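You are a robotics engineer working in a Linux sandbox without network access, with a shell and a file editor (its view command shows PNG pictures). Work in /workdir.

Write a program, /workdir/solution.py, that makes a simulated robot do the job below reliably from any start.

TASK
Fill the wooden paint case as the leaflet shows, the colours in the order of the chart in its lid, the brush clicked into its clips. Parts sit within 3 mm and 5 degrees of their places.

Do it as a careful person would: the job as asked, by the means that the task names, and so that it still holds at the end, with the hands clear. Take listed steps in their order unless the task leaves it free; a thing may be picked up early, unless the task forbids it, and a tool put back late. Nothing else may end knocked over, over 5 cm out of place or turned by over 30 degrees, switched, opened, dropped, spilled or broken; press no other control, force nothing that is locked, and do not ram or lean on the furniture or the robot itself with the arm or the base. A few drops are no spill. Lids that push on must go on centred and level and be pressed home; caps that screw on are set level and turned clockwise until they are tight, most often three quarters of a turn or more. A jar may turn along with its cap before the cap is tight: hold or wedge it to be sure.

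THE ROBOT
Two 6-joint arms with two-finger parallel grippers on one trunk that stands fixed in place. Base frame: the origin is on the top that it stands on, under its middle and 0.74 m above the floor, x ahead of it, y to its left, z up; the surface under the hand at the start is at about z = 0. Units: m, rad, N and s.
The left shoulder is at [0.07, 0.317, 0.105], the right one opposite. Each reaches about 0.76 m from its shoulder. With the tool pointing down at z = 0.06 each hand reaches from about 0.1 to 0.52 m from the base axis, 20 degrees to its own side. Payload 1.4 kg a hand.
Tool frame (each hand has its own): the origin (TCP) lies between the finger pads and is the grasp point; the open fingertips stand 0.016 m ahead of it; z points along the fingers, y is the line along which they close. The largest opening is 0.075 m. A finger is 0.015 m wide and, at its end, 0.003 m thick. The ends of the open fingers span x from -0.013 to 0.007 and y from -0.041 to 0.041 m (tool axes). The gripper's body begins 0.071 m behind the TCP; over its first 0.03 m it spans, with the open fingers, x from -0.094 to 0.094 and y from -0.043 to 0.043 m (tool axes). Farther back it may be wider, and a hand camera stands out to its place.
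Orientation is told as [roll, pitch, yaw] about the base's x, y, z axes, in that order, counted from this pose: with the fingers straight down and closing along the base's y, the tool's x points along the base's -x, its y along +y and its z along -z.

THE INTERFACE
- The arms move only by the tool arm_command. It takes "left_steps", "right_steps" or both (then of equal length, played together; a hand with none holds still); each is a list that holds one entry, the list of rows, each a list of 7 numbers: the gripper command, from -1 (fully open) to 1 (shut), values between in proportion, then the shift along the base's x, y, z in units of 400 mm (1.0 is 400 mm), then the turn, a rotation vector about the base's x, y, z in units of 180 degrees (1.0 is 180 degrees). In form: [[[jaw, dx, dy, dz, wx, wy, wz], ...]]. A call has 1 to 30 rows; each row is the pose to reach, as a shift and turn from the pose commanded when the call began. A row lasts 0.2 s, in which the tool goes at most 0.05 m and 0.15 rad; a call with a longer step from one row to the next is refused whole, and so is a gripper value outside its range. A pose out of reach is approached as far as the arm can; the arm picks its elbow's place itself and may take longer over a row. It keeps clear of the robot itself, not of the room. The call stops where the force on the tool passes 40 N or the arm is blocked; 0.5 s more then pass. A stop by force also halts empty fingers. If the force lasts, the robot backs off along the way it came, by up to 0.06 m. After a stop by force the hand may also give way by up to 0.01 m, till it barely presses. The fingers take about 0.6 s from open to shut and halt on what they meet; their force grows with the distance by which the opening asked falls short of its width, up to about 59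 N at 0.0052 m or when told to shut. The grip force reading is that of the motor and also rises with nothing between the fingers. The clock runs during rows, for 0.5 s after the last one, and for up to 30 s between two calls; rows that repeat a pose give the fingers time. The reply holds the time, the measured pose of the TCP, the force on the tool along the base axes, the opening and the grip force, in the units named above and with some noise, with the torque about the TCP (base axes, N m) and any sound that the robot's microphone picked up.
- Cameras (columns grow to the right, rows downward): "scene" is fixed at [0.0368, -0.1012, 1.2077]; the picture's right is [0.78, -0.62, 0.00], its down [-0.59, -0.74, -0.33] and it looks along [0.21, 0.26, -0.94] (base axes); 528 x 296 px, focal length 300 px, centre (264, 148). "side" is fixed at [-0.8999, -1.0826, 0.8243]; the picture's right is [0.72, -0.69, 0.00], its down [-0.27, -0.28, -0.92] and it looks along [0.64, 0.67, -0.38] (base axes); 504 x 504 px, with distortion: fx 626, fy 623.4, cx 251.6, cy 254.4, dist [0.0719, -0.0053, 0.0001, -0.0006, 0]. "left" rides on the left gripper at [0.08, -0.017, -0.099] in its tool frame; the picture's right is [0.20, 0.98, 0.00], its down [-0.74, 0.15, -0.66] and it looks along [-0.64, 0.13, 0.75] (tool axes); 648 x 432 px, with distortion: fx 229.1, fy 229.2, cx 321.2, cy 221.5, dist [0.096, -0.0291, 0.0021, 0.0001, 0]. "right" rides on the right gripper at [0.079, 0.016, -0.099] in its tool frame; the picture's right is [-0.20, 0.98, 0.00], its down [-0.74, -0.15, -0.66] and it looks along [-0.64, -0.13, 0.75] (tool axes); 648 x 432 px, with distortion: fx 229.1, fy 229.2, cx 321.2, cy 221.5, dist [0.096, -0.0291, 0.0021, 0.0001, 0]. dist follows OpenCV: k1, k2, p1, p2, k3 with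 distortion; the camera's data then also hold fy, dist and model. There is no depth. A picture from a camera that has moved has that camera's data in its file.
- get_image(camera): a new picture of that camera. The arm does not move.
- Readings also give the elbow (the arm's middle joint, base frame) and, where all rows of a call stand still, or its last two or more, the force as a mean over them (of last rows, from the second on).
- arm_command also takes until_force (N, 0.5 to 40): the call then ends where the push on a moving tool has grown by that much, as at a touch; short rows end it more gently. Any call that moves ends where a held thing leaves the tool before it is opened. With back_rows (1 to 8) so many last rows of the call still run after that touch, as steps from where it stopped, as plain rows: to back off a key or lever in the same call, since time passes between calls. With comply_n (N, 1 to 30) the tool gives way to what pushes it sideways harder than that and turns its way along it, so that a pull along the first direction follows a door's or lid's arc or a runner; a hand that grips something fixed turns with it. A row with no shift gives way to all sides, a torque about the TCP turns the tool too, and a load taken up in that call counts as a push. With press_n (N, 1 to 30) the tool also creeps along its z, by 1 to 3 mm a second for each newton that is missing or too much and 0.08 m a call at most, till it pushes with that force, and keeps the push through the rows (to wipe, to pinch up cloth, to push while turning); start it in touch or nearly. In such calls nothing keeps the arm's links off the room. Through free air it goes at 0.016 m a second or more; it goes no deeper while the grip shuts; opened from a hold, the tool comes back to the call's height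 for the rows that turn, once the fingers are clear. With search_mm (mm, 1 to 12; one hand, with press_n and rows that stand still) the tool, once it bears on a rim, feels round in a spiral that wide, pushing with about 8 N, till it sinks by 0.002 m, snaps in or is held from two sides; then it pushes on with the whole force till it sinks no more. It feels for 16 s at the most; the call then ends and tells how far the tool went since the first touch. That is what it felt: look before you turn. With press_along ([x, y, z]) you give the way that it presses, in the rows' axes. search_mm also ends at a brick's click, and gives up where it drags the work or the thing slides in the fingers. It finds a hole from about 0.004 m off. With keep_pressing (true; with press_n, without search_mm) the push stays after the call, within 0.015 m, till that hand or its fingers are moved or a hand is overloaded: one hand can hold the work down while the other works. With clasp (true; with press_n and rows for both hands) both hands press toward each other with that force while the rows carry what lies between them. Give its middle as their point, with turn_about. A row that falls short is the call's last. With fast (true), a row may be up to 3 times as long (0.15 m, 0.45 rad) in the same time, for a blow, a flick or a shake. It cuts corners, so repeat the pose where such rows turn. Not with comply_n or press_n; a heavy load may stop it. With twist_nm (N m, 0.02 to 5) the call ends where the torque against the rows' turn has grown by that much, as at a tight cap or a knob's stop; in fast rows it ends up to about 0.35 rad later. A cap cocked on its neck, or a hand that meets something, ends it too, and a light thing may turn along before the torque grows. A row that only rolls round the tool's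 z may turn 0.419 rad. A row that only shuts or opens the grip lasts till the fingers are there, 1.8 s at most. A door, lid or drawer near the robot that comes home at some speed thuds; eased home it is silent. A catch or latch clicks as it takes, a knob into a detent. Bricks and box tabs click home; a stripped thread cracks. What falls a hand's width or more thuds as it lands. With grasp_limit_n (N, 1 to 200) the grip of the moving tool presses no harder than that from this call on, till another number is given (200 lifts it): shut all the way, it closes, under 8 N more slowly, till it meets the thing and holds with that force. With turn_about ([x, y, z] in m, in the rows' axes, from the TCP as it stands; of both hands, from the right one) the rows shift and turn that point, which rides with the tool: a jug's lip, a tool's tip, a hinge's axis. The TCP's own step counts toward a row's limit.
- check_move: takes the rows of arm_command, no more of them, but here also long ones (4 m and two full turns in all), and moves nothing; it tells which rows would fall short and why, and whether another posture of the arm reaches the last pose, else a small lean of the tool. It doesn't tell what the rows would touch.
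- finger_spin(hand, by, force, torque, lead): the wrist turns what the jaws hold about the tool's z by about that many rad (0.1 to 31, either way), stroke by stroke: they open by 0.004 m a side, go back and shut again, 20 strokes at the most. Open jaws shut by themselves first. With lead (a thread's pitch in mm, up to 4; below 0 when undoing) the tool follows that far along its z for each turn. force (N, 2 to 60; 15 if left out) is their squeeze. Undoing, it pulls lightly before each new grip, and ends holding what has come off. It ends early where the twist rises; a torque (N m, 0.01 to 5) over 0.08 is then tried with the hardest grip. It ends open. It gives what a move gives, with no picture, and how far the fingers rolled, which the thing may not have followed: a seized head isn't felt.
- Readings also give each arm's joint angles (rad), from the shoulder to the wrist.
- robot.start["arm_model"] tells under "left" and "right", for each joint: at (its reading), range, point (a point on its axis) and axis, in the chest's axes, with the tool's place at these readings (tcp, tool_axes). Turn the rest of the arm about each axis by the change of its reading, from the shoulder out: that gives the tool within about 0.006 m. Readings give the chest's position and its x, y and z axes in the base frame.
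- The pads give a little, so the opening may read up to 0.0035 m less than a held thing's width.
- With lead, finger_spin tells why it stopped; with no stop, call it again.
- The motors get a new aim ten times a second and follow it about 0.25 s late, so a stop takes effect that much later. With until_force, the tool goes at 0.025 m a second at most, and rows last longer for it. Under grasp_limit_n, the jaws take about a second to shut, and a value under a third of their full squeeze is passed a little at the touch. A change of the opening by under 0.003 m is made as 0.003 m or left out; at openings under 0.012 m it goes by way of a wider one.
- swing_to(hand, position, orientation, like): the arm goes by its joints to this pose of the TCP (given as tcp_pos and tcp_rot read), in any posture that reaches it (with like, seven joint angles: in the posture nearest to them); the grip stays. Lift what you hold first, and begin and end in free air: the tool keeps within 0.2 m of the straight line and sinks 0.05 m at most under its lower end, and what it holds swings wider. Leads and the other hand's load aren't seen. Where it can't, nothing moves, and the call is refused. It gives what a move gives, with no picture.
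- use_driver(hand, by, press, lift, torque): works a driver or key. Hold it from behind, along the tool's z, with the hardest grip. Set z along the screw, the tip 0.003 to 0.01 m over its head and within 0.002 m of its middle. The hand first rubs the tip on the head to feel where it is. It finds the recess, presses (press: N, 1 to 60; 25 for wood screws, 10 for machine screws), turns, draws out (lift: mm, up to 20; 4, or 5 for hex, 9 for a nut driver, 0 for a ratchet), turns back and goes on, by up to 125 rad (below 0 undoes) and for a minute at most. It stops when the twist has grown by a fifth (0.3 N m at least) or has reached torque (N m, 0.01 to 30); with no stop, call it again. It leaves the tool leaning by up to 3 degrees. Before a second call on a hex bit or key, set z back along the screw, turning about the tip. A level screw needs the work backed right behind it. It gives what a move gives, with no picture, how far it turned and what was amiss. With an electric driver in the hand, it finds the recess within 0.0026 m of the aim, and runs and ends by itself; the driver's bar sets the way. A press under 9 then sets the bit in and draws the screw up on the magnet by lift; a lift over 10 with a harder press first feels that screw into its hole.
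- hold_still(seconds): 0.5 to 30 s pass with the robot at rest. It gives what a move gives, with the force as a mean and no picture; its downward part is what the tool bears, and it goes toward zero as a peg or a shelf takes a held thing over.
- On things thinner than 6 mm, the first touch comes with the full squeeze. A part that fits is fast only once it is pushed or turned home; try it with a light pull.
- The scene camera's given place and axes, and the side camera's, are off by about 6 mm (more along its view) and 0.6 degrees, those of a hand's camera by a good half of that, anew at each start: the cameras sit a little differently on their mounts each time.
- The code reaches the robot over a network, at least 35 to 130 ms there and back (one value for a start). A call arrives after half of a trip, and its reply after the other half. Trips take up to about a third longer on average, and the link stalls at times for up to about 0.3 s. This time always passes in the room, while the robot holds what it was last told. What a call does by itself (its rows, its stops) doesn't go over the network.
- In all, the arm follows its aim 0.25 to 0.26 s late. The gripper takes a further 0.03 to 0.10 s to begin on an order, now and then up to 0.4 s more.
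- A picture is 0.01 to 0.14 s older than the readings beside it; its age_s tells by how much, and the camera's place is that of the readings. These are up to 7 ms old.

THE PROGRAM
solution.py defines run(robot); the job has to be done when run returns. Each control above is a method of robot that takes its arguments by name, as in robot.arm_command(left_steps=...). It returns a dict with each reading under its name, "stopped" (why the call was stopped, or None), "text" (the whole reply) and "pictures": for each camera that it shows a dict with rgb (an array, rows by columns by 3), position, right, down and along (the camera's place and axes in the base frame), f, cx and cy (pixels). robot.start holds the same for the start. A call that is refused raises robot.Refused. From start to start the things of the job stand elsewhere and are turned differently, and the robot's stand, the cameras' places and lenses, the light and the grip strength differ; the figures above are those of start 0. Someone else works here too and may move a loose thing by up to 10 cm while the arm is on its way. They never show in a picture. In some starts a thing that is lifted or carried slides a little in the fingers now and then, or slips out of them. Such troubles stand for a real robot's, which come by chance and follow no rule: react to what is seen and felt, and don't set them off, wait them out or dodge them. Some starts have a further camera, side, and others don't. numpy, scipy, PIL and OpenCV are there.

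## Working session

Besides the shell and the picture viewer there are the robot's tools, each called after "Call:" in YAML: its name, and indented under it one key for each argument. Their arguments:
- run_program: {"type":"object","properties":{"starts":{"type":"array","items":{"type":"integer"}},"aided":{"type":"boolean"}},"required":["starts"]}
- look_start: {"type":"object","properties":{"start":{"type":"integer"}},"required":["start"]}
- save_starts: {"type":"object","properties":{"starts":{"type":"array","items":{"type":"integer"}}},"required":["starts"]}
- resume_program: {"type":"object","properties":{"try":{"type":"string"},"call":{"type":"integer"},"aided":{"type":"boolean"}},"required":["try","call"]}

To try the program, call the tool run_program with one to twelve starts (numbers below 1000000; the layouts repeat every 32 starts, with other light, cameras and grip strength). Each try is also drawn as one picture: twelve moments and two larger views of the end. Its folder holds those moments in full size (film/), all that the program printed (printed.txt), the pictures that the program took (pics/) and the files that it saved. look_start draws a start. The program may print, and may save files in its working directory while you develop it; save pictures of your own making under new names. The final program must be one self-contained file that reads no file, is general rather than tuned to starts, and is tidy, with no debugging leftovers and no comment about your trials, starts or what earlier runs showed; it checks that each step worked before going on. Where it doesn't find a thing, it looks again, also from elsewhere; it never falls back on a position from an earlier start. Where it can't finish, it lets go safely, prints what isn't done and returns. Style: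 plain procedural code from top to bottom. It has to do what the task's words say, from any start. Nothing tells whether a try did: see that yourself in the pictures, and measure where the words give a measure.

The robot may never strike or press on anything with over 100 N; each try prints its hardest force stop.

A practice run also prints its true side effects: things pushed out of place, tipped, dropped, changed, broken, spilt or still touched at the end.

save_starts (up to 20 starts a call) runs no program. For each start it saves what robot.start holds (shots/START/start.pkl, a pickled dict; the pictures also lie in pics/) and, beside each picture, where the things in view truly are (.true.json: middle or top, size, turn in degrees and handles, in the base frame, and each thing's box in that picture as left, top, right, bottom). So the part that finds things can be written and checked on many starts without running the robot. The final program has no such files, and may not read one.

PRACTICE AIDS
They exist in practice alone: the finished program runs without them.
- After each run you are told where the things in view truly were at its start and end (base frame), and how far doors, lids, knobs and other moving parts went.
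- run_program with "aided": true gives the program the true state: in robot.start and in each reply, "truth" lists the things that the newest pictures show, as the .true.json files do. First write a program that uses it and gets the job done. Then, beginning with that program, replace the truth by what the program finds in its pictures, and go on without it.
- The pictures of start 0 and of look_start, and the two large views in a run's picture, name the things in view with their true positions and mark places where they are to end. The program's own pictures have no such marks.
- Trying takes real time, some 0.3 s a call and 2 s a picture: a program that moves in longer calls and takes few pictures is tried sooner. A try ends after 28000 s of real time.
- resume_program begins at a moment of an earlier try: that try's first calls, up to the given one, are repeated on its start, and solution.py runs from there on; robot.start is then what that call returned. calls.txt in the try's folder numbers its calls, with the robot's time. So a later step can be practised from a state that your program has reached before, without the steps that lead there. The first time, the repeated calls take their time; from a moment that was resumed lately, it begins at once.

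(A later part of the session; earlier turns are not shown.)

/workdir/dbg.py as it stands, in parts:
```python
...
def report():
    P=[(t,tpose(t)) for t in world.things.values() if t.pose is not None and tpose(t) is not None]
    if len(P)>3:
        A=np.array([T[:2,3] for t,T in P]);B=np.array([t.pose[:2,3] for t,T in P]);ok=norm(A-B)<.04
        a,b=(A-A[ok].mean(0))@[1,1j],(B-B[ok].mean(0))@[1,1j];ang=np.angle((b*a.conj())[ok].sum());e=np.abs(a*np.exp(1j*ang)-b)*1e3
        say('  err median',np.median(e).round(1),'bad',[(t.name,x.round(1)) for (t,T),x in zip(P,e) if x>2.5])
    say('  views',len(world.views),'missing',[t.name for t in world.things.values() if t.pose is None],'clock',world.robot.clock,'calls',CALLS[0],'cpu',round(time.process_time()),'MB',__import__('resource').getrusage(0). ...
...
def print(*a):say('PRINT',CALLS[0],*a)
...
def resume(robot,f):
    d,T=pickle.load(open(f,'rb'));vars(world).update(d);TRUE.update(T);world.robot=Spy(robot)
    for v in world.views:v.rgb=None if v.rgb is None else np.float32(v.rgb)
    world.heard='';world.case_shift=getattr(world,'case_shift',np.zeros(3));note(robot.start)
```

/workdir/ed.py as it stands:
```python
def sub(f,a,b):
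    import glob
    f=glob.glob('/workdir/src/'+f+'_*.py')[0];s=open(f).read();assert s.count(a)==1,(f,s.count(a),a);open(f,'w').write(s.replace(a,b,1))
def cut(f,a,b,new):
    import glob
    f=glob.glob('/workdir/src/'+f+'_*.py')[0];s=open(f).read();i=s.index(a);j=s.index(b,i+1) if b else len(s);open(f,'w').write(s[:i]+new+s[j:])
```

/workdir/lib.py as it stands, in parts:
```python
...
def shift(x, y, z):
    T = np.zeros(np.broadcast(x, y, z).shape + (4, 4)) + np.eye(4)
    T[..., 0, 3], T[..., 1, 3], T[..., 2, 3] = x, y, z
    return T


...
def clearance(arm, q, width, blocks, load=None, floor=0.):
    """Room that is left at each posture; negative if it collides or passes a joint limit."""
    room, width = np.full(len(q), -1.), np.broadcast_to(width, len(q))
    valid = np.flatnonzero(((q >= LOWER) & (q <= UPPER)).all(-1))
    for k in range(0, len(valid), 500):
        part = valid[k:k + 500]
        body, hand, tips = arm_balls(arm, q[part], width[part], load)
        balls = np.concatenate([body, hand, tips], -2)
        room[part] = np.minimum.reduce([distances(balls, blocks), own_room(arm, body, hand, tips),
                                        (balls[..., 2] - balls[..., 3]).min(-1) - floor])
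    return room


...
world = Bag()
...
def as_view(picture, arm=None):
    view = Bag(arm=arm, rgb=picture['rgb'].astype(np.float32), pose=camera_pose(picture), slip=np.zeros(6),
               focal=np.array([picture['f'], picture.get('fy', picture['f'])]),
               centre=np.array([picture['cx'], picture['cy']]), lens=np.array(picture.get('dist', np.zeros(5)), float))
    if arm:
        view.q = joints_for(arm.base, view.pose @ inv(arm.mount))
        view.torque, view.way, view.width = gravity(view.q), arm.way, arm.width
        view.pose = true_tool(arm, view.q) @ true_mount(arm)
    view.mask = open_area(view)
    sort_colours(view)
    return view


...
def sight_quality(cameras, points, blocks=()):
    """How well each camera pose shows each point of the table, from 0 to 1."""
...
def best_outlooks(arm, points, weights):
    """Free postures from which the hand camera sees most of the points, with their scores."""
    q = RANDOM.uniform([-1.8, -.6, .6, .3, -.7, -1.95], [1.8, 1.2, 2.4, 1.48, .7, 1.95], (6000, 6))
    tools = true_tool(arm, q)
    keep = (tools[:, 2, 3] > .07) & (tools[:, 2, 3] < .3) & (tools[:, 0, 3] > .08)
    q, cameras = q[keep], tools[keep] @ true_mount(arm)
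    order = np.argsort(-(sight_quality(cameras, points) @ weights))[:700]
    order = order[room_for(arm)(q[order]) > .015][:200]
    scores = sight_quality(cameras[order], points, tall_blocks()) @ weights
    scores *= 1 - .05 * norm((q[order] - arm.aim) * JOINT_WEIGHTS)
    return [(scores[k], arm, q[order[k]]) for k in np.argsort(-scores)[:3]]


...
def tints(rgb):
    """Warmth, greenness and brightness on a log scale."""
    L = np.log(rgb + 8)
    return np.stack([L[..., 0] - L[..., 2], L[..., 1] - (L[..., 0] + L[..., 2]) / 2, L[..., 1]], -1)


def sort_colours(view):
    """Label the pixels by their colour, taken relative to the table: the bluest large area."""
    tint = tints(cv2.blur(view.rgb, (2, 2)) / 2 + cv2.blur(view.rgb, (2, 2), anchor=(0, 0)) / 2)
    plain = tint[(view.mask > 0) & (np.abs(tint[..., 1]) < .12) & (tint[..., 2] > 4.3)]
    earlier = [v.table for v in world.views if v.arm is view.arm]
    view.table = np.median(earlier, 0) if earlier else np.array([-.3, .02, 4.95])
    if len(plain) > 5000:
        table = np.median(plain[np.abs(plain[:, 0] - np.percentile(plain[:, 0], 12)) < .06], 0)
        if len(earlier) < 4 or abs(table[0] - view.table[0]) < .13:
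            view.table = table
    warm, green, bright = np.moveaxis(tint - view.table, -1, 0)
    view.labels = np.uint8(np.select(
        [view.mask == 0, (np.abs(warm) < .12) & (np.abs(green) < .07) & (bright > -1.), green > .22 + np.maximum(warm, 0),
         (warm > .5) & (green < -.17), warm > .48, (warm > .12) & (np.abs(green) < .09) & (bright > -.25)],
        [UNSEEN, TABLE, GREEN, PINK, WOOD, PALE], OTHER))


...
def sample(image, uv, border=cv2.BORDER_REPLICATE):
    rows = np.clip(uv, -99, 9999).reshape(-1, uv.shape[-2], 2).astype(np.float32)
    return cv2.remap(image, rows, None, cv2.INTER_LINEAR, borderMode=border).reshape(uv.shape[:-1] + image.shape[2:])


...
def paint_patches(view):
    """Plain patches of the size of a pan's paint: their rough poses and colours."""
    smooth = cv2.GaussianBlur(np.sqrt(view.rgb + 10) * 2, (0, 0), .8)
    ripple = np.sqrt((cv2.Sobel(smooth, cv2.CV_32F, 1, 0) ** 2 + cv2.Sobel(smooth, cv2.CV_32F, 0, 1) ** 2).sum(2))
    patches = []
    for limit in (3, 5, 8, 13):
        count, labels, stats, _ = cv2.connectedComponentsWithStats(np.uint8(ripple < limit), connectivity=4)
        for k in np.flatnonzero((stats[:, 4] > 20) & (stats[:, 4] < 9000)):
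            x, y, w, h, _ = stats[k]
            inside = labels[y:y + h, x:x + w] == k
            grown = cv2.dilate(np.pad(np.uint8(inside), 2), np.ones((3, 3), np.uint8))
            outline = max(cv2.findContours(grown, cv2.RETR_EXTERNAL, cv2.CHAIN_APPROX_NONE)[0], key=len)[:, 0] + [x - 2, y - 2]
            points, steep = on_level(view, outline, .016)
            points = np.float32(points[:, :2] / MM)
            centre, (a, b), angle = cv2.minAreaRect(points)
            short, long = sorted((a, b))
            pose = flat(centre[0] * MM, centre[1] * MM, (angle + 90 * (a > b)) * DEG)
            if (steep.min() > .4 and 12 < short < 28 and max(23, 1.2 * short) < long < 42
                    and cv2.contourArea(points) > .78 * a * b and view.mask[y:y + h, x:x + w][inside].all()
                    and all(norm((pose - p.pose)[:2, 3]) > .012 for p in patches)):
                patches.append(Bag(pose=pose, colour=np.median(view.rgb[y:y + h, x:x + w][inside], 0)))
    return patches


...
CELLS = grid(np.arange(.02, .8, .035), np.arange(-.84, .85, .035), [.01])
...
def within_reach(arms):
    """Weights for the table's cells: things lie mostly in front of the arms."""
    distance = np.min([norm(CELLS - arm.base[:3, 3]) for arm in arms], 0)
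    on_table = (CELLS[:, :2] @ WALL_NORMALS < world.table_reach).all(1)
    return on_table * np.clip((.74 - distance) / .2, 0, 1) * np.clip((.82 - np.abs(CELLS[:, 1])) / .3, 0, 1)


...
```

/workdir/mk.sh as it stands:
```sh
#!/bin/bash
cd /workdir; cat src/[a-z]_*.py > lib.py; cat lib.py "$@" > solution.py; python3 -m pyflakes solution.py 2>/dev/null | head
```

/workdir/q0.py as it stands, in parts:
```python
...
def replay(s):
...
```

```bash
cd /workdir; python3 - <<'E'
from ed import *
sub('b',"(balls[..., 2] - balls[..., 3]).min(-1) - floor])","(balls[:, 4:, 2] - balls[:, 4:, 3]).min(-1) - floor])")
E
./mk.sh dbg.py t8.py; python3 - <<'E'
from lib import *
arm=Bag(side=1,base=shift(.06,.3,0),cal=np.zeros(30),way=0,caution=0)
print(clearance(arm,np.array([[1.1,-.42,1.72,1.45,0,0]]),.075,[],floor=.175))
E
timeout 550 python3 fake.py 19 2>&1 | tail -5; head -c 600 log.txt; tail -3 log.txt | cut -c1-200; rm -f log.txt at*.pkl fits.pkl joints.pkl end.pkl survey.pkl fallen*.pkl
```

```text
[0.03]
256.4370024204254
DROPTEST 19
  views 28 missing ['case', 'leaflet', 'rest', 'insert', 'yellow', 'orange', 'red', 'pink', 'purple', 'blue', 'teal', 'green', 'gold', 'beige', 'brown', 'black', 'white', 'first dipper', 'second dipper', 'eraser', 'brush'] clock 224.79999999999998 calls 82 cpu 54 MB 387
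   SEEK case 82
   found False
PRINT 105 the case cannot be found
   SEEK case 106
   found False
PRINT 127 the case cannot be found
   SEEK case 128
   found False
PRINT 152 the case cannot be found
   SEEK case 153
   found False
PRINT 174 the case cannot be found
   SEEK case 175
   found False
PRINT 192 the casePRINT 617 not done: insert, yellow, orange, red, pink, first dipper, second dipper, eraser, green, gold
  views 28 missing ['case', 'leaflet', 'insert', 'yellow', 'orange', 'red', 'pink', 'purple', 'blue', 'teal', 'green', 'gold', 'beige', 'brown', 'black', 'white'] clock 1743.0999999999983 calls 617 cp
DONE 0 ['insert', 'yellow', 'orange', 'red', 'pink', 'first dipper', 'second dipper', 'eraser', 'green', 'gold']
```

```bash
cd /workdir; python3 - <<'E'
from ed import *
sub('e',"rgb=picture['rgb'].astype(np.float32),","rgb=np.ascontiguousarray(picture['rgb'], np.uint8),")
sub('e',"    tint = tints(cv2.blur(view.rgb, (2, 2)) / 2 + cv2.blur(view.rgb, (2, 2), anchor=(0, 0)) / 2)","    rgb = np.float32(view.rgb)\n    tint = tints(cv2.blur(rgb, (2, 2)) / 2 + cv2.blur(rgb, (2, 2), anchor=(0, 0)) / 2)")
sub('f',"    return cv2.remap(image, rows, None, cv2.INTER_LINEAR, borderMode=border).reshape(uv.shape[:-1] + image.shape[2:])","    values = cv2.remap(image, rows, None, cv2.INTER_LINEAR, borderMode=border)\n    return np.float32(values).reshape(uv.shape[:-1] + image.shape[2:])")
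sub('f',"np.sqrt(view.rgb + 10) * 2","np.sqrt(np.float32(view.rgb) + 10) * 2")
sub('g',"np.sqrt(view.rgb + 10) * 2","np.sqrt(np.float32(view.rgb) + 10) * 2")
sub('e',"    order = np.argsort(-(sight_quality(cameras, points) @ weights))[:700]\n","""    wanted = weights > .01 * weights.max()
    points, weights = points[wanted], weights[wanted]
    order = np.argsort(-np.concatenate([sight_quality(part, points) @ weights for part in np.array_split(cameras, 8)]))[:700]
""")
s=open('dbg.py').read().replace("    for v in world.views:v.rgb=None if v.rgb is None else np.float32(v.rgb)\n","");open('dbg.py','w').write(s)
E
./mk.sh; python3 - <<'E'
from q0 import *
import resource
t0=time.time();replay(13);report();print(time.time()-t0)
for a in world.arms:a.caution=0;a.aim=np.array([1.1*a.side,-.42,1.72,1.45,0,0])
world.surveyed=True
print(best_outlooks(world.arms[0],CELLS,within_reach(world.arms))[0][0],resource.getrusage(0).ru_maxrss//1024)
E
./mk.sh dbg.py t8.py
```

```text
  err median 0.5 bad []
  views 18 missing ['leaflet', 'red'] clock 0 calls 0 cpu 10 MB 173
8.964062929153442
58.54989675640334 174
```

Call:
run_program:
  starts: [19,4,22,0,1,2,3,5,6,9,13]
  aided: true

```text
start 19: the program crashed; ended at 295 s after 121 calls; force stops 0; side effects: none; picture: runs/018_start19/film.png
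truly, at the start (base frame, m): wooden paint case middle [0.534, 0.04, 0.013], turned -87.0 degrees; white pan insert middle [0.52, -0.289, 0.016], turned -68.0 degrees; yellow paint pan middle [0.295, 0.265, 0.008], turned -92.0 degrees; orange paint pan middle [0.369, -0.241, 0.008], turned 0.0 degrees; red paint pan middle [0.27, -0.247, 0.008], turned -149.0 degrees; pink paint pan middle [0.285, 0.044, 0.008], turned -71.0 degrees; purple paint pan middle [0.313, -0.093, 0.008], turned -110.0 degrees; blue paint pan middle [0.399, 0.063, 0.008], turned 104.0 degrees; teal paint pan middle [0.131, 0.051, 0.008], turned 88.0 degrees; green paint pan middle [0.187, -0.052, 0.008], turned -33.0 degrees; gold paint pan middle [0.182, 0.513, 0.008], turned -27.0 degrees; beige paint pan middle [0.289, 0.415, 0.008], turned 5.0 degrees; brown paint pan middle [0.377, -0.069, 0.008], turned -140.0 degrees; grey paint pan middle [0.369, 0.46, 0.008], turned 162.0 degrees; black paint pan middle [0.331, 0.168, 0.008], turned -73.0 degrees; white paint pan middle [0.239, 0.15, 0.008], turned -178.0 degrees
truly, at the end (base frame, m): wooden paint case middle [0.534, 0.04, 0.013], turned -87.0 degrees; white pan insert middle [0.532, 0.072, 0.023], turned -87.0 degrees; yellow paint pan middle [0.565, 0.165, 0.018], turned -87.0 degrees; orange paint pan middle [0.347, -0.292, 0.012], turned 158.0 degrees; red paint pan middle [0.27, -0.247, 0.008], turned -149.0 degrees; pink paint pan middle [0.285, 0.044, 0.008], turned -71.0 degrees; purple paint pan middle [0.313, -0.093, 0.008], turned -110.0 degrees; blue paint pan middle [0.399, 0.063, 0.008], turned 104.0 degrees; teal paint pan middle [0.131, 0.051, 0.008], turned 88.0 degrees; green paint pan middle [0.187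, -0.052, 0.008], turned -33.0 degrees; gold paint pan middle [0.182, 0.513, 0.008], turned -27.0 degrees; beige paint pan middle [0.289, 0.415, 0.008], turned 5.0 degrees; brown paint pan middle [0.377, -0.069, 0.008], turned -140.0 degrees; grey paint pan middle [0.369, 0.46, 0.008], turned 162.0 degrees; black paint pan middle [0.331, 0.168, 0.008], turned -73.0 degrees; white paint pan middle [0.239, 0.15, 0.008], turned -178.0 degrees
Traceback (most recent call last):
  File "solution.py", line 2076, in <lambda>
    f=globals()[name];globals()[name]=lambda *a,**k:g(f,*a,**k)
                                                    ~^^^^^^^^^^
  File "solution.py", line 2135, in _
    try:f(Spy(robot));report()
        ~^^^^^^^^^^^^
  File "solution.py", line 2025, in run
    attempt(carry_on, thing)
    ~~~~~~~^^^^^^^^^^^^^^^^^
  File "solution.py", line 1966, in attempt
    action()
    ~~~~~~^^
  File "solution.py", line 1964, in <lambda>
    for action in (lambda: step(*arguments), recover, recover):
                           ~~~~^^^^^^^^^^^^
  File "solution.py", line 2076, in <lambda>
    f=globals()[name];globals()[name]=lambda *a,**k:g(f,*a,**k)
                                                    ~^^^^^^^^^^
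  File "solution.py", line 2152, in _
    f(t)
    ~^^^
  File "solution.py", line 1986, in carry_on
    pick = None if thing.pose is None else plan_pick(thing)
                                           ~~~~~~~~~^^^^^^^
  File "solution.py", line 2076, in <lambda>
    f=globals()[name];globals()[name]=lambda *a,**k:g(f,*a,**k)
                                                    ~^^^^^^^^^^
  File "solution.py", line 2105, in _
    say(t.name,'call',CALLS[0],p and (p.arm.name,round(p.cost,1),'w',round(p.grip['width']*1e3),'lean',round(np.arcsin((t.pose@p.hold)[2,0])/DEG),'FALLEN'*t.fallen,'via spot' if p.spots else ''),'%.1fs'%(time.process_time()-t0));return p
                                                                                                                                                  ~~~~~~~~^~~~~~~~~
TypeError: can't multiply sequence by non-int of type 'numpy.bool'

start 4: the program crashed; ended at 846 s after 293 calls; force stops 0; side effects: none; picture: runs/018_start4/film.png
truly, at the start (base frame, m): wooden paint case middle [0.404, -0.006, 0.013], turned -171.0 degrees; white pan insert middle [0.575, -0.363, 0.016], turned -89.0 degrees; yellow paint pan middle [0.406, 0.155, 0.008], turned -95.0 degrees; orange paint pan middle [0.259, -0.447, 0.008], turned 81.0 degrees; red paint pan middle [0.272, -0.539, 0.008], turned -4.0 degrees; pink paint pan middle [0.079, 0.167, 0.008], turned -120.0 degrees; purple paint pan middle [0.285, -0.241, 0.008], turned -63.0 degrees; blue paint pan middle [0.49, 0.376, 0.008], turned -179.0 degrees; teal paint pan middle [0.325, 0.302, 0.008], turned -26.0 degrees; green paint pan middle [0.206, -0.34, 0.008], turned 107.0 degrees; gold paint pan middle [0.37, 0.375, 0.008], turned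 -146.0 degrees; beige paint pan middle [0.207, 0.085, 0.008], turned 146.0 degrees; brown paint pan middle [0.338, -0.179, 0.008], turned -78.0 degrees; grey paint pan middle [0.269, 0.355, 0.008], turned -134.0 degrees; black paint pan middle [0.377, 0.228, 0.008], turned -159.0 degrees; white paint pan middle [0.428, -0.491, 0.008], turned -13.0 degrees
truly, at the end (base frame, m): wooden paint case middle [0.404, -0.006, 0.013], turned -171.0 degrees; white pan insert middle [0.435, -0.002, 0.023], turned 9.0 degrees; yellow paint pan middle [0.529, -0.026, 0.018], turned -171.0 degrees; orange paint pan middle [0.248, -0.475, 0.008], turned -142.0 degrees; red paint pan middle [0.272, -0.539, 0.008], turned -4.0 degrees; pink paint pan middle [0.079, 0.167, 0.008], turned -120.0 degrees; purple paint pan middle [0.285, -0.241, 0.008], turned -63.0 degrees; blue paint pan middle [0.49, 0.376, 0.008], turned -179.0 degrees; teal paint pan middle [0.325, 0.302, 0.008], turned -26.0 degrees; green paint pan middle [0.206, -0.34, 0.008], turned 107.0 degrees; gold paint pan middle [0.37, 0.375, 0.008], turned -146.0 degrees; beige paint pan middle [0.207, 0.085, 0.008], turned 146.0 degrees; brown paint pan middle [0.338, -0.179, 0.008], turned -78.0 degrees; grey paint pan middle [0.269, 0.355, 0.008], turned -134.0 degrees; black paint pan middle [0.377, 0.228, 0.008], turned -159.0 degrees; white paint pan middle [0.428, -0.491, 0.008], turned -13.0 degrees
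Traceback (most recent call last):
  File "solution.py", line 2076, in <lambda>
    f=globals()[name];globals()[name]=lambda *a,**k:g(f,*a,**k)
                                                    ~^^^^^^^^^^
  File "solution.py", line 2135, in _
    try:f(Spy(robot));report()
        ~^^^^^^^^^^^^
  File "solution.py", line 2025, in run
    attempt(carry_on, thing)
    ~~~~~~~^^^^^^^^^^^^^^^^^
  File "solution.py", line 1966, in attempt
    action()
    ~~~~~~^^
  File "solution.py", line 1964, in <lambda>
    for action in (lambda: step(*arguments), recover, recover):
                           ~~~~^^^^^^^^^^^^
  File "solution.py", line 2076, in <lambda>
    f=globals()[name];globals()[name]=lambda *a,**k:g(f,*a,**k)
                                                    ~^^^^^^^^^^
  File "solution.py", line 2152, in _
    f(t)
    ~^^^
  File "solution.py", line 1986, in carry_on
    pick = None if thing.pose is None else plan_pick(thing)
                                           ~~~~~~~~~^^^^^^^
  File "solution.py", line 2076, in <lambda>
    f=globals()[name];globals()[name]=lambda *a,**k:g(f,*a,**k)
                                                    ~^^^^^^^^^^
  File "solution.py", line 2105, in _
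    say(t.name,'call',CALLS[0],p and (p.arm.name,round(p.cost,1),'w',round(p.grip['width']*1e3),'lean',round(np.arcsin((t.pose@p.hold)[2,0])/DEG),'FALLEN'*t.fallen,'via spot' if p.spots else ''),'%.1fs'%(time.process_time()-t0));return p
                                                                                                                                                  ~~~~~~~~^~~~~~~~~
TypeError: can't multiply sequence by non-int of type 'numpy.bool'

start 22: the program crashed; ended at 424 s after 182 calls; force stops 0; side effects: none; picture: runs/018_start22/film.png
truly, at the start (base frame, m): wooden paint case middle [0.32, 0.05, 0.013], turned -90.0 degrees; white pan insert middle [0.581, -0.256, 0.016], turned 133.0 degrees; yellow paint pan middle [0.132, 0.171, 0.008], turned -73.0 degrees; orange paint pan middle [0.501, -0.082, 0.008], turned 107.0 degrees; red paint pan middle [0.102, -0.158, 0.008], turned -21.0 degrees; pink paint pan middle [0.533, 0.027, 0.008], turned 27.0 degrees; purple paint pan middle [0.2, -0.309, 0.008], turned -150.0 degrees; blue paint pan middle [0.237, 0.46, 0.008], turned 43.0 degrees; teal paint pan middle [0.387, 0.475, 0.008], turned 89.0 degrees; green paint pan middle [0.388, -0.185, 0.008], turned -95.0 degrees; gold paint pan middle [0.184, 0.101, 0.008], turned 150.0 degrees; beige paint pan middle [0.359, 0.371, 0.008], turned 138.0 degrees; brown paint pan middle [0.281, -0.445, 0.008], turned -118.0 degrees; grey paint pan middle [0.19, 0.317, 0.008], turned -102.0 degrees; black paint pan middle [0.212, 0.236, 0.008], turned 125.0 degrees; white paint pan middle [0.321, -0.181, 0.008], turned 48.0 degrees
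truly, at the end (base frame, m): wooden paint case middle [0.32, 0.05, 0.013], turned -90.0 degrees; white pan insert middle [0.32, 0.082, 0.023], turned 90.0 degrees; yellow paint pan middle [0.357, 0.172, 0.018], turned 90.0 degrees; orange paint pan middle [0.358, 0.142, 0.018], turned 89.0 degrees; red paint pan middle [0.136, -0.09, 0.008], turned -22.0 degrees; pink paint pan middle [0.533, 0.027, 0.008], turned 27.0 degrees; purple paint pan middle [0.2, -0.309, 0.008], turned -150.0 degrees; blue paint pan middle [0.237, 0.46, 0.008], turned 43.0 degrees; teal paint pan middle [0.387, 0.475, 0.008], turned 89.0 degrees; green paint pan middle [0.388, -0.185, 0.008], turned -95.0 degrees; gold paint pan middle [0.184, 0.101, 0.008], turned 150.0 degrees; beige paint pan middle [0.359, 0.371, 0.008], turned 138.0 degrees; brown paint pan middle [0.281, -0.445, 0.008], turned -118.0 degrees; grey paint pan middle [0.19, 0.317, 0.008], turned -102.0 degrees; black paint pan middle [0.212, 0.236, 0.008], turned 125.0 degrees; white paint pan middle [0.321, -0.181, 0.008], turned 48.0 degrees
Traceback (most recent call last):
  File "solution.py", line 2076, in <lambda>
    f=globals()[name];globals()[name]=lambda *a,**k:g(f,*a,**k)
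                                                    ~^^^^^^^^^^
  File "solution.py", line 2135, in _
    try:f(Spy(robot));report()
        ~^^^^^^^^^^^^
  File "solution.py", line 2025, in run
    attempt(carry_on, thing)
    ~~~~~~~^^^^^^^^^^^^^^^^^
  File "solution.py", line 1966, in attempt
    action()
    ~~~~~~^^
  File "solution.py", line 1964, in <lambda>
    for action in (lambda: step(*arguments), recover, recover):
                           ~~~~^^^^^^^^^^^^
  File "solution.py", line 2076, in <lambda>
    f=globals()[name];globals()[name]=lambda *a,**k:g(f,*a,**k)
                                                    ~^^^^^^^^^^
  File "solution.py", line 2152, in _
    f(t)
    ~^^^
  File "solution.py", line 1986, in carry_on
    pick = None if thing.pose is None else plan_pick(thing)
                                           ~~~~~~~~~^^^^^^^
  File "solution.py", line 2076, in <lambda>
    f=globals()[name];globals()[name]=lambda *a,**k:g(f,*a,**k)
                                                    ~^^^^^^^^^^
  File "solution.py", line 2105, in _
    say(t.name,'call',CALLS[0],p and (p.arm.name,round(p.cost,1),'w',round(p.grip['width']*1e3),'lean',round(np.arcsin((t.pose@p.hold)[2,0])/DEG),'FALLEN'*t.fallen,'via spot' if p.spots else ''),'%.1fs'%(time.process_time()-t0));return p
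                                                                                                                                                  ~~~~~~~~^~~~~~~~~
TypeError: can't multiply sequence by non-int of type 'numpy.bool'

start 0: the program crashed; ended at 468 s after 183 calls; force stops 0; side effects: none; picture: runs/018_start0/film.png
truly, at the start (base frame, m): wooden paint case middle [0.296, 0.166, 0.013], turned -89.0 degrees; white pan insert middle [0.547, -0.148, 0.016], turned 124.0 degrees; yellow paint pan middle [0.432, 0.56, 0.008], turned -72.0 degrees; red paint pan middle [0.372, -0.198, 0.008], turned -81.0 degrees; pink paint pan middle [0.15, 0.353, 0.008], turned 165.0 degrees; purple paint pan middle [0.322, -0.031, 0.008], turned 8.0 degrees; blue paint pan middle [0.301, 0.666, 0.008], turned 27.0 degrees; teal paint pan middle [0.096, 0.49, 0.008], turned 62.0 degrees; green paint pan middle [0.359, -0.131, 0.008], turned -131.0 degrees; gold paint pan middle [0.207, 0.429, 0.008], turned 95.0 degrees; beige paint pan middle [0.275, 0.539, 0.008], turned -37.0 degrees; brown paint pan middle [0.142, 0.057, 0.008], turned -37.0 degrees; grey paint pan middle [0.108, 0.147, 0.008], turned 81.0 degrees; black paint pan middle [0.42, 0.205, 0.008], turned 103.0 degrees; white paint pan middle [0.271, -0.133, 0.008], turned 155.0 degrees; water dipper middle [0.367, 0.379, 0.017], turned 37.0 degrees
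truly, at the end (base frame, m): wooden paint case middle [0.296, 0.166, 0.013], turned -89.0 degrees; white pan insert middle [0.295, 0.198, 0.023], turned 91.0 degrees; yellow paint pan middle [0.332, 0.288, 0.018], turned -89.0 degrees; orange paint pan middle [0.332, 0.259, 0.018], turned 91.0 degrees; red paint pan middle [0.401, -0.029, 0.008], turned -89.0 degrees; pink paint pan middle [0.15, 0.353, 0.008], turned 165.0 degrees; purple paint pan middle [0.322, -0.031, 0.008], turned 8.0 degrees; blue paint pan middle [0.301, 0.666, 0.008], turned 27.0 degrees; teal paint pan middle [0.096, 0.49, 0.008], turned 62.0 degrees; green paint pan middle [0.359, -0.131, 0.008], turned -131.0 degrees; gold paint pan middle [0.207, 0.429, 0.008], turned 95.0 degrees; beige paint pan middle [0.275, 0.539, 0.008], turned -37.0 degrees; brown paint pan middle [0.142, 0.057, 0.008], turned -37.0 degrees; grey paint pan middle [0.108, 0.147, 0.008], turned 81.0 degrees; black paint pan middle [0.42, 0.205, 0.008], turned 103.0 degrees; white paint pan middle [0.271, -0.133, 0.008], turned 155.0 degrees
a>
    f=globals()[name];globals()[name]=lambda *a,**k:g(f,*a,**k)
                                                    ~^^^^^^^^^^
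  File "solution.py", line 2135, in _
    try:f(Spy(robot));report()
        ~^^^^^^^^^^^^
  File "solution.py", line 2025, in run
    attempt(carry_on, thing)
    ~~~~~~~^^^^^^^^^^^^^^^^^
  File "solution.py", line 1966, in attempt
    action()
    ~~~~~~^^
  File "solution.py", line 1964, in <lambda>
    for action in (lambda: step(*arguments), recover, recover):
                           ~~~~^^^^^^^^^^^^
  File "solution.py", line 2076, in <lambda>
    f=globals()[name];globals()[name]=lambda *a,**k:g(f,*a,**k)
                                                    ~^^^^^^^^^^
  File "solution.py", line 2152, in _
    f(t)
    ~^^^
  File "solution.py", line 1996, in carry_on
    set_down(pick.arm, pick.spots or free_spots(thing))
    ~~~~~~~~^^^^^^^^^^^^^^^^^^^^^^^^^^^^^^^^^^^^^^^^^^^
  File "solution.py", line 2076, in <lambda>
    f=globals()[name];globals()[name]=lambda *a,**k:g(f,*a,**k)
                                                    ~^^^^^^^^^^
  File "solution.py", line 2157, in _
    def _(f,arm,spots):t=arm.held;f(arm,spots);say('   c%d DOWN'%CALLS[0],t.name,t.fallen,truly(t))
                                  ~^^^^^^^^^^^
  File "solution.py", line 1702, in set_down
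    if thing.fallen or not locate(view, thing, spread_of(3, 2, .5, 5)):
                           ~~~~~~^^^^^^^^^^^^^^^^^^^^^^^^^^^^^^^^^^^^^
  File "solution.py", line 2076, in <lambda>
    f=globals()[name];globals()[name]=lambda *a,**k:g(f,*a,**k)
                                                    ~^^^^^^^^^^
  File "solution.py", line 2098, in _
    old=thing.pose;r=f(view,thing,*a);h=view.arm.held
                     ~^^^^^^^^^^^^^^^
  File "solution.py", line 1602, in locate
    fit = thing.pose is not None and measure(view, thing, thing.pose, spread)
                                     ~~~~~~~^^^^^^^^^^^^^^^^^^^^^^^^^^^^^^^^^
  File "solution.py", line 2076, in <lambda>
    f=globals()[name];globals()[name]=lambda *a,**k:g(f,*a,**k)
                                                    ~^^^^^^^^^^
  File "solution.py", line 2083, in _
    FITS[-1][3].append((thing.name,thing.kind+'!'*thing.fallen,inv(view.pose)@pose,r and r.pose,r and r.support,r and r.share));thing.dbg=r and (round(r.support,2),round(r.share,2))
                                              ~~~^~~~~~~~~~~~~
TypeError: can't multiply sequence by non-int of type 'numpy.bool'

start 1: the program crashed; ended at 498 s after 253 calls; force stops 0; side effects: none; picture: runs/018_start1/film.png
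truly, at the start (base frame, m): wooden paint case middle [0.412, 0.201, 0.013], turned -27.0 degrees; white pan insert middle [0.472, -0.126, 0.016], turned 71.0 degrees; yellow paint pan middle [0.436, 0.62, 0.008], turned 52.0 degrees; orange paint pan middle [0.127, 0.014, 0.008], turned -30.0 degrees; red paint pan middle [0.121, -0.117, 0.008], turned -124.0 degrees; pink paint pan middle [0.122, 0.403, 0.008], turned 94.0 degrees; purple paint pan middle [0.106, 0.149, 0.008], turned -89.0 degrees; blue paint pan middle [0.205, 0.368, 0.008], turned -111.0 degrees; teal paint pan middle [0.187, 0.546, 0.008], turned 24.0 degrees; green paint pan middle [0.195, 0.054, 0.008], turned 132.0 degrees; gold paint pan middle [0.379, 0.423, 0.008], turned 74.0 degrees; beige paint pan middle [0.145, 0.314, 0.008], turned -118.0 degrees; brown paint pan middle [0.199, 0.216, 0.008], turned -179.0 degrees; grey paint pan middle [0.217, 0.669, 0.008], turned -113.0 degrees; black paint pan middle [0.275, 0.624, 0.008], turned -94.0 degrees; white paint pan middle [0.172, 0.136, 0.008], turned -53.0 degrees
truly, at the end (base frame, m): wooden paint case middle [0.412, 0.201, 0.013], turned -27.0 degrees; white pan insert middle [0.383, 0.214, 0.023], turned 153.0 degrees; yellow paint pan middle [0.32, 0.289, 0.018], turned -27.0 degrees; orange paint pan middle [0.347, 0.275, 0.018], turned -27.0 degrees; red paint pan middle [0.373, 0.262, 0.018], turned -27.0 degrees; pink paint pan middle [0.401, 0.249, 0.018], turned -27.0 degrees; purple paint pan middle [0.427, 0.235, 0.018], turned -27.0 degrees; blue paint pan middle [0.454, 0.222, 0.018], turned 153.0 degrees; teal paint pan middle [0.294, 0.456, 0.008], turned 61.0 degrees; green paint pan middle [0.195,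 0.054, 0.008], turned 132.0 degrees; gold paint pan middle [0.379, 0.423, 0.008], turned 74.0 degrees; beige paint pan middle [0.145, 0.314, 0.008], turned -118.0 degrees; brown paint pan middle [0.199, 0.216, 0.008], turned -179.0 degrees; grey paint pan middle [0.217, 0.669, 0.008], turned -113.0 degrees; black paint pan middle [0.275, 0.624, 0.008], turned -94.0 degrees; white paint pan middle [0.172, 0.136, 0.008], turned -53.0 degrees
a>
    f=globals()[name];globals()[name]=lambda *a,**k:g(f,*a,**k)
                                                    ~^^^^^^^^^^
  File "solution.py", line 2135, in _
    try:f(Spy(robot));report()
        ~^^^^^^^^^^^^
  File "solution.py", line 2025, in run
    attempt(carry_on, thing)
    ~~~~~~~^^^^^^^^^^^^^^^^^
  File "solution.py", line 1966, in attempt
    action()
    ~~~~~~^^
  File "solution.py", line 1964, in <lambda>
    for action in (lambda: step(*arguments), recover, recover):
                           ~~~~^^^^^^^^^^^^
  File "solution.py", line 2076, in <lambda>
    f=globals()[name];globals()[name]=lambda *a,**k:g(f,*a,**k)
                                                    ~^^^^^^^^^^
  File "solution.py", line 2152, in _
    f(t)
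    ~^^^
  File "solution.py", line 1996, in carry_on
    set_down(pick.arm, pick.spots or free_spots(thing))
    ~~~~~~~~^^^^^^^^^^^^^^^^^^^^^^^^^^^^^^^^^^^^^^^^^^^
  File "solution.py", line 2076, in <lambda>
    f=globals()[name];globals()[name]=lambda *a,**k:g(f,*a,**k)
                                                    ~^^^^^^^^^^
  File "solution.py", line 2157, in _
    def _(f,arm,spots):t=arm.held;f(arm,spots);say('   c%d DOWN'%CALLS[0],t.name,t.fallen,truly(t))
                                  ~^^^^^^^^^^^
  File "solution.py", line 1702, in set_down
    if thing.fallen or not locate(view, thing, spread_of(3, 2, .5, 5)):
                           ~~~~~~^^^^^^^^^^^^^^^^^^^^^^^^^^^^^^^^^^^^^
  File "solution.py", line 2076, in <lambda>
    f=globals()[name];globals()[name]=lambda *a,**k:g(f,*a,**k)
                                                    ~^^^^^^^^^^
  File "solution.py", line 2098, in _
    old=thing.pose;r=f(view,thing,*a);h=view.arm.held
                     ~^^^^^^^^^^^^^^^
  File "solution.py", line 1602, in locate
    fit = thing.pose is not None and measure(view, thing, thing.pose, spread)
                                     ~~~~~~~^^^^^^^^^^^^^^^^^^^^^^^^^^^^^^^^^
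  File "solution.py", line 2076, in <lambda>
    f=globals()[name];globals()[name]=lambda *a,**k:g(f,*a,**k)
                                                    ~^^^^^^^^^^
  File "solution.py", line 2083, in _
    FITS[-1][3].append((thing.name,thing.kind+'!'*thing.fallen,inv(view.pose)@pose,r and r.pose,r and r.support,r and r.share));thing.dbg=r and (round(r.support,2),round(r.share,2))
                                              ~~~^~~~~~~~~~~~~
TypeError: can't multiply sequence by non-int of type 'numpy.bool'

start 2: the program crashed; ended at 278 s after 124 calls; force stops 0; side effects: none; picture: runs/018_start2/film.png
truly, at the start (base frame, m): wooden paint case middle [0.255, -0.033, 0.013], turned 159.0 degrees; white pan insert middle [0.671, -0.177, 0.016], turned -85.0 degrees; yellow paint pan middle [0.14, 0.127, 0.008], turned -4.0 degrees; orange paint pan middle [0.156, -0.275, 0.008], turned 108.0 degrees; red paint pan middle [0.382, -0.217, 0.008], turned -5.0 degrees; pink paint pan middle [0.226, 0.332, 0.008], turned -108.0 degrees; purple paint pan middle [0.33, -0.314, 0.008], turned 97.0 degrees; blue paint pan middle [0.365, 0.204, 0.008], turned -155.0 degrees; teal paint pan middle [0.263, 0.541, 0.008], turned 33.0 degrees; green paint pan middle [0.229, -0.259, 0.008], turned 79.0 degrees; gold paint pan middle [0.202, 0.423, 0.008], turned 156.0 degrees; beige paint pan middle [0.193, 0.145, 0.008], turned 135.0 degrees; brown paint pan middle [0.428, -0.335, 0.008], turned -126.0 degrees; grey paint pan middle [0.49, 0.481, 0.008], turned -154.0 degrees; black paint pan middle [0.271, 0.187, 0.008], turned -177.0 degrees; white paint pan middle [0.463, -0.407, 0.008], turned 142.0 degrees
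truly, at the end (base frame, m): wooden paint case middle [0.256, -0.033, 0.013], turned 159.0 degrees; white pan insert middle [0.285, -0.045, 0.023], turned -21.0 degrees; yellow paint pan middle [0.356, -0.112, 0.018], turned -21.0 degrees; orange paint pan middle [0.211, -0.415, 0.008], turned 91.0 degrees; red paint pan middle [0.382, -0.217, 0.008], turned -5.0 degrees; pink paint pan middle [0.226, 0.332, 0.008], turned -108.0 degrees; purple paint pan middle [0.33, -0.314, 0.008], turned 97.0 degrees; blue paint pan middle [0.365, 0.204, 0.008], turned -155.0 degrees; teal paint pan middle [0.263, 0.541, 0.008], turned 33.0 degrees; green paint pan middle [0.229, -0.259, 0.008], turned 79.0 degrees; gold paint pan middle [0.202, 0.423, 0.008], turned 156.0 degrees; beige paint pan middle [0.193, 0.145, 0.008], turned 135.0 degrees; brown paint pan middle [0.428, -0.335, 0.008], turned -126.0 degrees; grey paint pan middle [0.49, 0.481, 0.008], turned -154.0 degrees; black paint pan middle [0.271, 0.187, 0.008], turned -177.0 degrees; white paint pan middle [0.463, -0.407, 0.008], turned 142.0 degrees
a>
    f=globals()[name];globals()[name]=lambda *a,**k:g(f,*a,**k)
                                                    ~^^^^^^^^^^
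  File "solution.py", line 2135, in _
    try:f(Spy(robot));report()
        ~^^^^^^^^^^^^
  File "solution.py", line 2025, in run
    attempt(carry_on, thing)
    ~~~~~~~^^^^^^^^^^^^^^^^^
  File "solution.py", line 1966, in attempt
    action()
    ~~~~~~^^
  File "solution.py", line 1964, in <lambda>
    for action in (lambda: step(*arguments), recover, recover):
                           ~~~~^^^^^^^^^^^^
  File "solution.py", line 2076, in <lambda>
    f=globals()[name];globals()[name]=lambda *a,**k:g(f,*a,**k)
                                                    ~^^^^^^^^^^
  File "solution.py", line 2152, in _
    f(t)
    ~^^^
  File "solution.py", line 1996, in carry_on
    set_down(pick.arm, pick.spots or free_spots(thing))
    ~~~~~~~~^^^^^^^^^^^^^^^^^^^^^^^^^^^^^^^^^^^^^^^^^^^
  File "solution.py", line 2076, in <lambda>
    f=globals()[name];globals()[name]=lambda *a,**k:g(f,*a,**k)
                                                    ~^^^^^^^^^^
  File "solution.py", line 2157, in _
    def _(f,arm,spots):t=arm.held;f(arm,spots);say('   c%d DOWN'%CALLS[0],t.name,t.fallen,truly(t))
                                  ~^^^^^^^^^^^
  File "solution.py", line 1702, in set_down
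    if thing.fallen or not locate(view, thing, spread_of(3, 2, .5, 5)):
                           ~~~~~~^^^^^^^^^^^^^^^^^^^^^^^^^^^^^^^^^^^^^
  File "solution.py", line 2076, in <lambda>
    f=globals()[name];globals()[name]=lambda *a,**k:g(f,*a,**k)
                                                    ~^^^^^^^^^^
  File "solution.py", line 2098, in _
    old=thing.pose;r=f(view,thing,*a);h=view.arm.held
                     ~^^^^^^^^^^^^^^^
  File "solution.py", line 1602, in locate
    fit = thing.pose is not None and measure(view, thing, thing.pose, spread)
                                     ~~~~~~~^^^^^^^^^^^^^^^^^^^^^^^^^^^^^^^^^
  File "solution.py", line 2076, in <lambda>
    f=globals()[name];globals()[name]=lambda *a,**k:g(f,*a,**k)
                                                    ~^^^^^^^^^^
  File "solution.py", line 2083, in _
    FITS[-1][3].append((thing.name,thing.kind+'!'*thing.fallen,inv(view.pose)@pose,r and r.pose,r and r.support,r and r.share));thing.dbg=r and (round(r.support,2),round(r.share,2))
                                              ~~~^~~~~~~~~~~~~
TypeError: can't multiply sequence by non-int of type 'numpy.bool'

start 3: the program crashed; ended at 700 s after 278 calls; force stops 0; side effects: none; picture: runs/018_start3/film.png
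truly, at the start (base frame, m): wooden paint case middle [0.338, 0.022, 0.013], turned -95.0 degrees; white pan insert middle [0.602, -0.072, 0.016], turned 39.0 degrees; yellow paint pan middle [0.295, 0.511, 0.008], turned 68.0 degrees; orange paint pan middle [0.128, -0.15, 0.008], turned 93.0 degrees; red paint pan middle [0.445, -0.166, 0.008], turned -180.0 degrees; pink paint pan middle [0.285, 0.363, 0.008], turned 80.0 degrees; purple paint pan middle [0.406, -0.33, 0.008], turned -178.0 degrees; blue paint pan middle [0.271, 0.45, 0.008], turned -136.0 degrees; teal paint pan middle [0.479, 0.125, 0.008], turned -131.0 degrees; green paint pan middle [0.171, -0.081, 0.008], turned 97.0 degrees; gold paint pan middle [0.354, 0.502, 0.008], turned 179.0 degrees; beige paint pan middle [0.43, 0.448, 0.008], turned -146.0 degrees; brown paint pan middle [0.123, -0.209, 0.008], turned -83.0 degrees; grey paint pan middle [0.143, 0.097, 0.008], turned -128.0 degrees; black paint pan middle [0.23, 0.218, 0.008], turned -30.0 degrees; white paint pan middle [0.226, -0.347, 0.008], turned -120.0 degrees
truly, at the end (base frame, m): wooden paint case middle [0.338, 0.022, 0.013], turned -95.0 degrees; white pan insert middle [0.341, 0.054, 0.023], turned 85.0 degrees; yellow paint pan middle [0.388, 0.14, 0.018], turned 84.0 degrees; orange paint pan middle [0.385, 0.11, 0.018], turned 85.0 degrees; red paint pan middle [0.332, -0.499, 0.008], turned 60.0 degrees; pink paint pan middle [0.285, 0.363, 0.008], turned 80.0 degrees; purple paint pan middle [0.406, -0.33, 0.008], turned -178.0 degrees; blue paint pan middle [0.271, 0.45, 0.008], turned -136.0 degrees; teal paint pan middle [0.479, 0.125, 0.008], turned -131.0 degrees; green paint pan middle [0.171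, -0.081, 0.008], turned 97.0 degrees; beige paint pan middle [0.43, 0.448, 0.008], turned -146.0 degrees; brown paint pan middle [0.123, -0.209, 0.008], turned -83.0 degrees; grey paint pan middle [0.143, 0.097, 0.008], turned -128.0 degrees; black paint pan middle [0.23, 0.218, 0.008], turned -30.0 degrees; white paint pan middle [0.226, -0.347, 0.008], turned -120.0 degrees; water dipper middle [0.584, 0.133, 0.017], turned -104.0 degrees
a>
    f=globals()[name];globals()[name]=lambda *a,**k:g(f,*a,**k)
                                                    ~^^^^^^^^^^
  File "solution.py", line 2135, in _
    try:f(Spy(robot));report()
        ~^^^^^^^^^^^^
  File "solution.py", line 2025, in run
    attempt(carry_on, thing)
    ~~~~~~~^^^^^^^^^^^^^^^^^
  File "solution.py", line 1966, in attempt
    action()
    ~~~~~~^^
  File "solution.py", line 1964, in <lambda>
    for action in (lambda: step(*arguments), recover, recover):
                           ~~~~^^^^^^^^^^^^
  File "solution.py", line 2076, in <lambda>
    f=globals()[name];globals()[name]=lambda *a,**k:g(f,*a,**k)
                                                    ~^^^^^^^^^^
  File "solution.py", line 2152, in _
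    f(t)
    ~^^^
  File "solution.py", line 1996, in carry_on
    set_down(pick.arm, pick.spots or free_spots(thing))
    ~~~~~~~~^^^^^^^^^^^^^^^^^^^^^^^^^^^^^^^^^^^^^^^^^^^
  File "solution.py", line 2076, in <lambda>
    f=globals()[name];globals()[name]=lambda *a,**k:g(f,*a,**k)
                                                    ~^^^^^^^^^^
  File "solution.py", line 2157, in _
    def _(f,arm,spots):t=arm.held;f(arm,spots);say('   c%d DOWN'%CALLS[0],t.name,t.fallen,truly(t))
                                  ~^^^^^^^^^^^
  File "solution.py", line 1702, in set_down
    if thing.fallen or not locate(view, thing, spread_of(3, 2, .5, 5)):
                           ~~~~~~^^^^^^^^^^^^^^^^^^^^^^^^^^^^^^^^^^^^^
  File "solution.py", line 2076, in <lambda>
    f=globals()[name];globals()[name]=lambda *a,**k:g(f,*a,**k)
                                                    ~^^^^^^^^^^
  File "solution.py", line 2098, in _
    old=thing.pose;r=f(view,thing,*a);h=view.arm.held
                     ~^^^^^^^^^^^^^^^
  File "solution.py", line 1602, in locate
    fit = thing.pose is not None and measure(view, thing, thing.pose, spread)
                                     ~~~~~~~^^^^^^^^^^^^^^^^^^^^^^^^^^^^^^^^^
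  File "solution.py", line 2076, in <lambda>
    f=globals()[name];globals()[name]=lambda *a,**k:g(f,*a,**k)
                                                    ~^^^^^^^^^^
  File "solution.py", line 2083, in _
    FITS[-1][3].append((thing.name,thing.kind+'!'*thing.fallen,inv(view.pose)@pose,r and r.pose,r and r.support,r and r.share));thing.dbg=r and (round(r.support,2),round(r.share,2))
                                              ~~~^~~~~~~~~~~~~
TypeError: can't multiply sequence by non-int of type 'numpy.bool'

start 5: the program crashed; ended at 968 s after 380 calls; force stops 0; side effects: none; picture: runs/018_start5/film.png
truly, at the start (base frame, m): wooden paint case middle [0.332, -0.082, 0.013], turned -80.0 degrees; white pan insert middle [0.548, -0.404, 0.016], turned 130.0 degrees; yellow paint pan middle [0.41, 0.113, 0.008], turned -62.0 degrees; orange paint pan middle [0.273, -0.379, 0.008], turned -88.0 degrees; red paint pan middle [0.327, -0.406, 0.008], turned -107.0 degrees; pink paint pan middle [0.161, -0.037, 0.008], turned 165.0 degrees; purple paint pan middle [0.119, -0.155, 0.008], turned 72.0 degrees; blue paint pan middle [0.395, 0.199, 0.008], turned 150.0 degrees; green paint pan middle [0.184, -0.498, 0.008], turned -146.0 degrees; gold paint pan middle [0.258, 0.209, 0.008], turned 147.0 degrees; beige paint pan middle [0.089, 0.011, 0.008], turned -77.0 degrees; brown paint pan middle [0.122, -0.218, 0.008], turned 165.0 degrees; grey paint pan middle [0.504, 0.042, 0.008], turned -61.0 degrees; black paint pan middle [0.316, 0.285, 0.008], turned 103.0 degrees; white paint pan middle [0.529, -0.201, 0.008], turned 175.0 degrees; water dipper middle [0.093, 0.119, 0.017], turned -95.0 degrees
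truly, at the end (base frame, m): wooden paint case middle [0.332, -0.082, 0.013], turned -80.0 degrees; white pan insert middle [0.326, -0.05, 0.023], turned 100.0 degrees; yellow paint pan middle [0.349, 0.045, 0.018], turned -80.0 degrees; orange paint pan middle [0.354, 0.016, 0.018], turned 100.0 degrees; red paint pan middle [0.358, -0.014, 0.018], turned 100.0 degrees; pink paint pan middle [0.364, -0.044, 0.018], turned 100.0 degrees; purple paint pan middle [0.368, -0.073, 0.018], turned 100.0 degrees; blue paint pan middle [0.374, -0.103, 0.018], turned 100.0 degrees; teal paint pan middle [0.285, -0.445, 0.008], turned -117.0 degrees; green paint pan middle [0.184, -0.498, 0.008], turned -146.0 degrees; gold paint pan middle [0.258, 0.209, 0.008], turned 147.0 degrees; beige paint pan middle [0.089, 0.011, 0.008], turned -77.0 degrees; brown paint pan middle [0.122, -0.218, 0.008], turned 165.0 degrees; grey paint pan middle [0.504, 0.042, 0.008], turned -61.0 degrees; black paint pan middle [0.316, 0.285, 0.008], turned 103.0 degrees; white paint pan middle [0.529, -0.201, 0.008], turned 175.0 degrees
a>
    f=globals()[name];globals()[name]=lambda *a,**k:g(f,*a,**k)
                                                    ~^^^^^^^^^^
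  File "solution.py", line 2135, in _
    try:f(Spy(robot));report()
        ~^^^^^^^^^^^^
  File "solution.py", line 2025, in run
    attempt(carry_on, thing)
    ~~~~~~~^^^^^^^^^^^^^^^^^
  File "solution.py", line 1966, in attempt
    action()
    ~~~~~~^^
  File "solution.py", line 1964, in <lambda>
    for action in (lambda: step(*arguments), recover, recover):
                           ~~~~^^^^^^^^^^^^
  File "solution.py", line 2076, in <lambda>
    f=globals()[name];globals()[name]=lambda *a,**k:g(f,*a,**k)
                                                    ~^^^^^^^^^^
  File "solution.py", line 2152, in _
    f(t)
    ~^^^
  File "solution.py", line 1996, in carry_on
    set_down(pick.arm, pick.spots or free_spots(thing))
    ~~~~~~~~^^^^^^^^^^^^^^^^^^^^^^^^^^^^^^^^^^^^^^^^^^^
  File "solution.py", line 2076, in <lambda>
    f=globals()[name];globals()[name]=lambda *a,**k:g(f,*a,**k)
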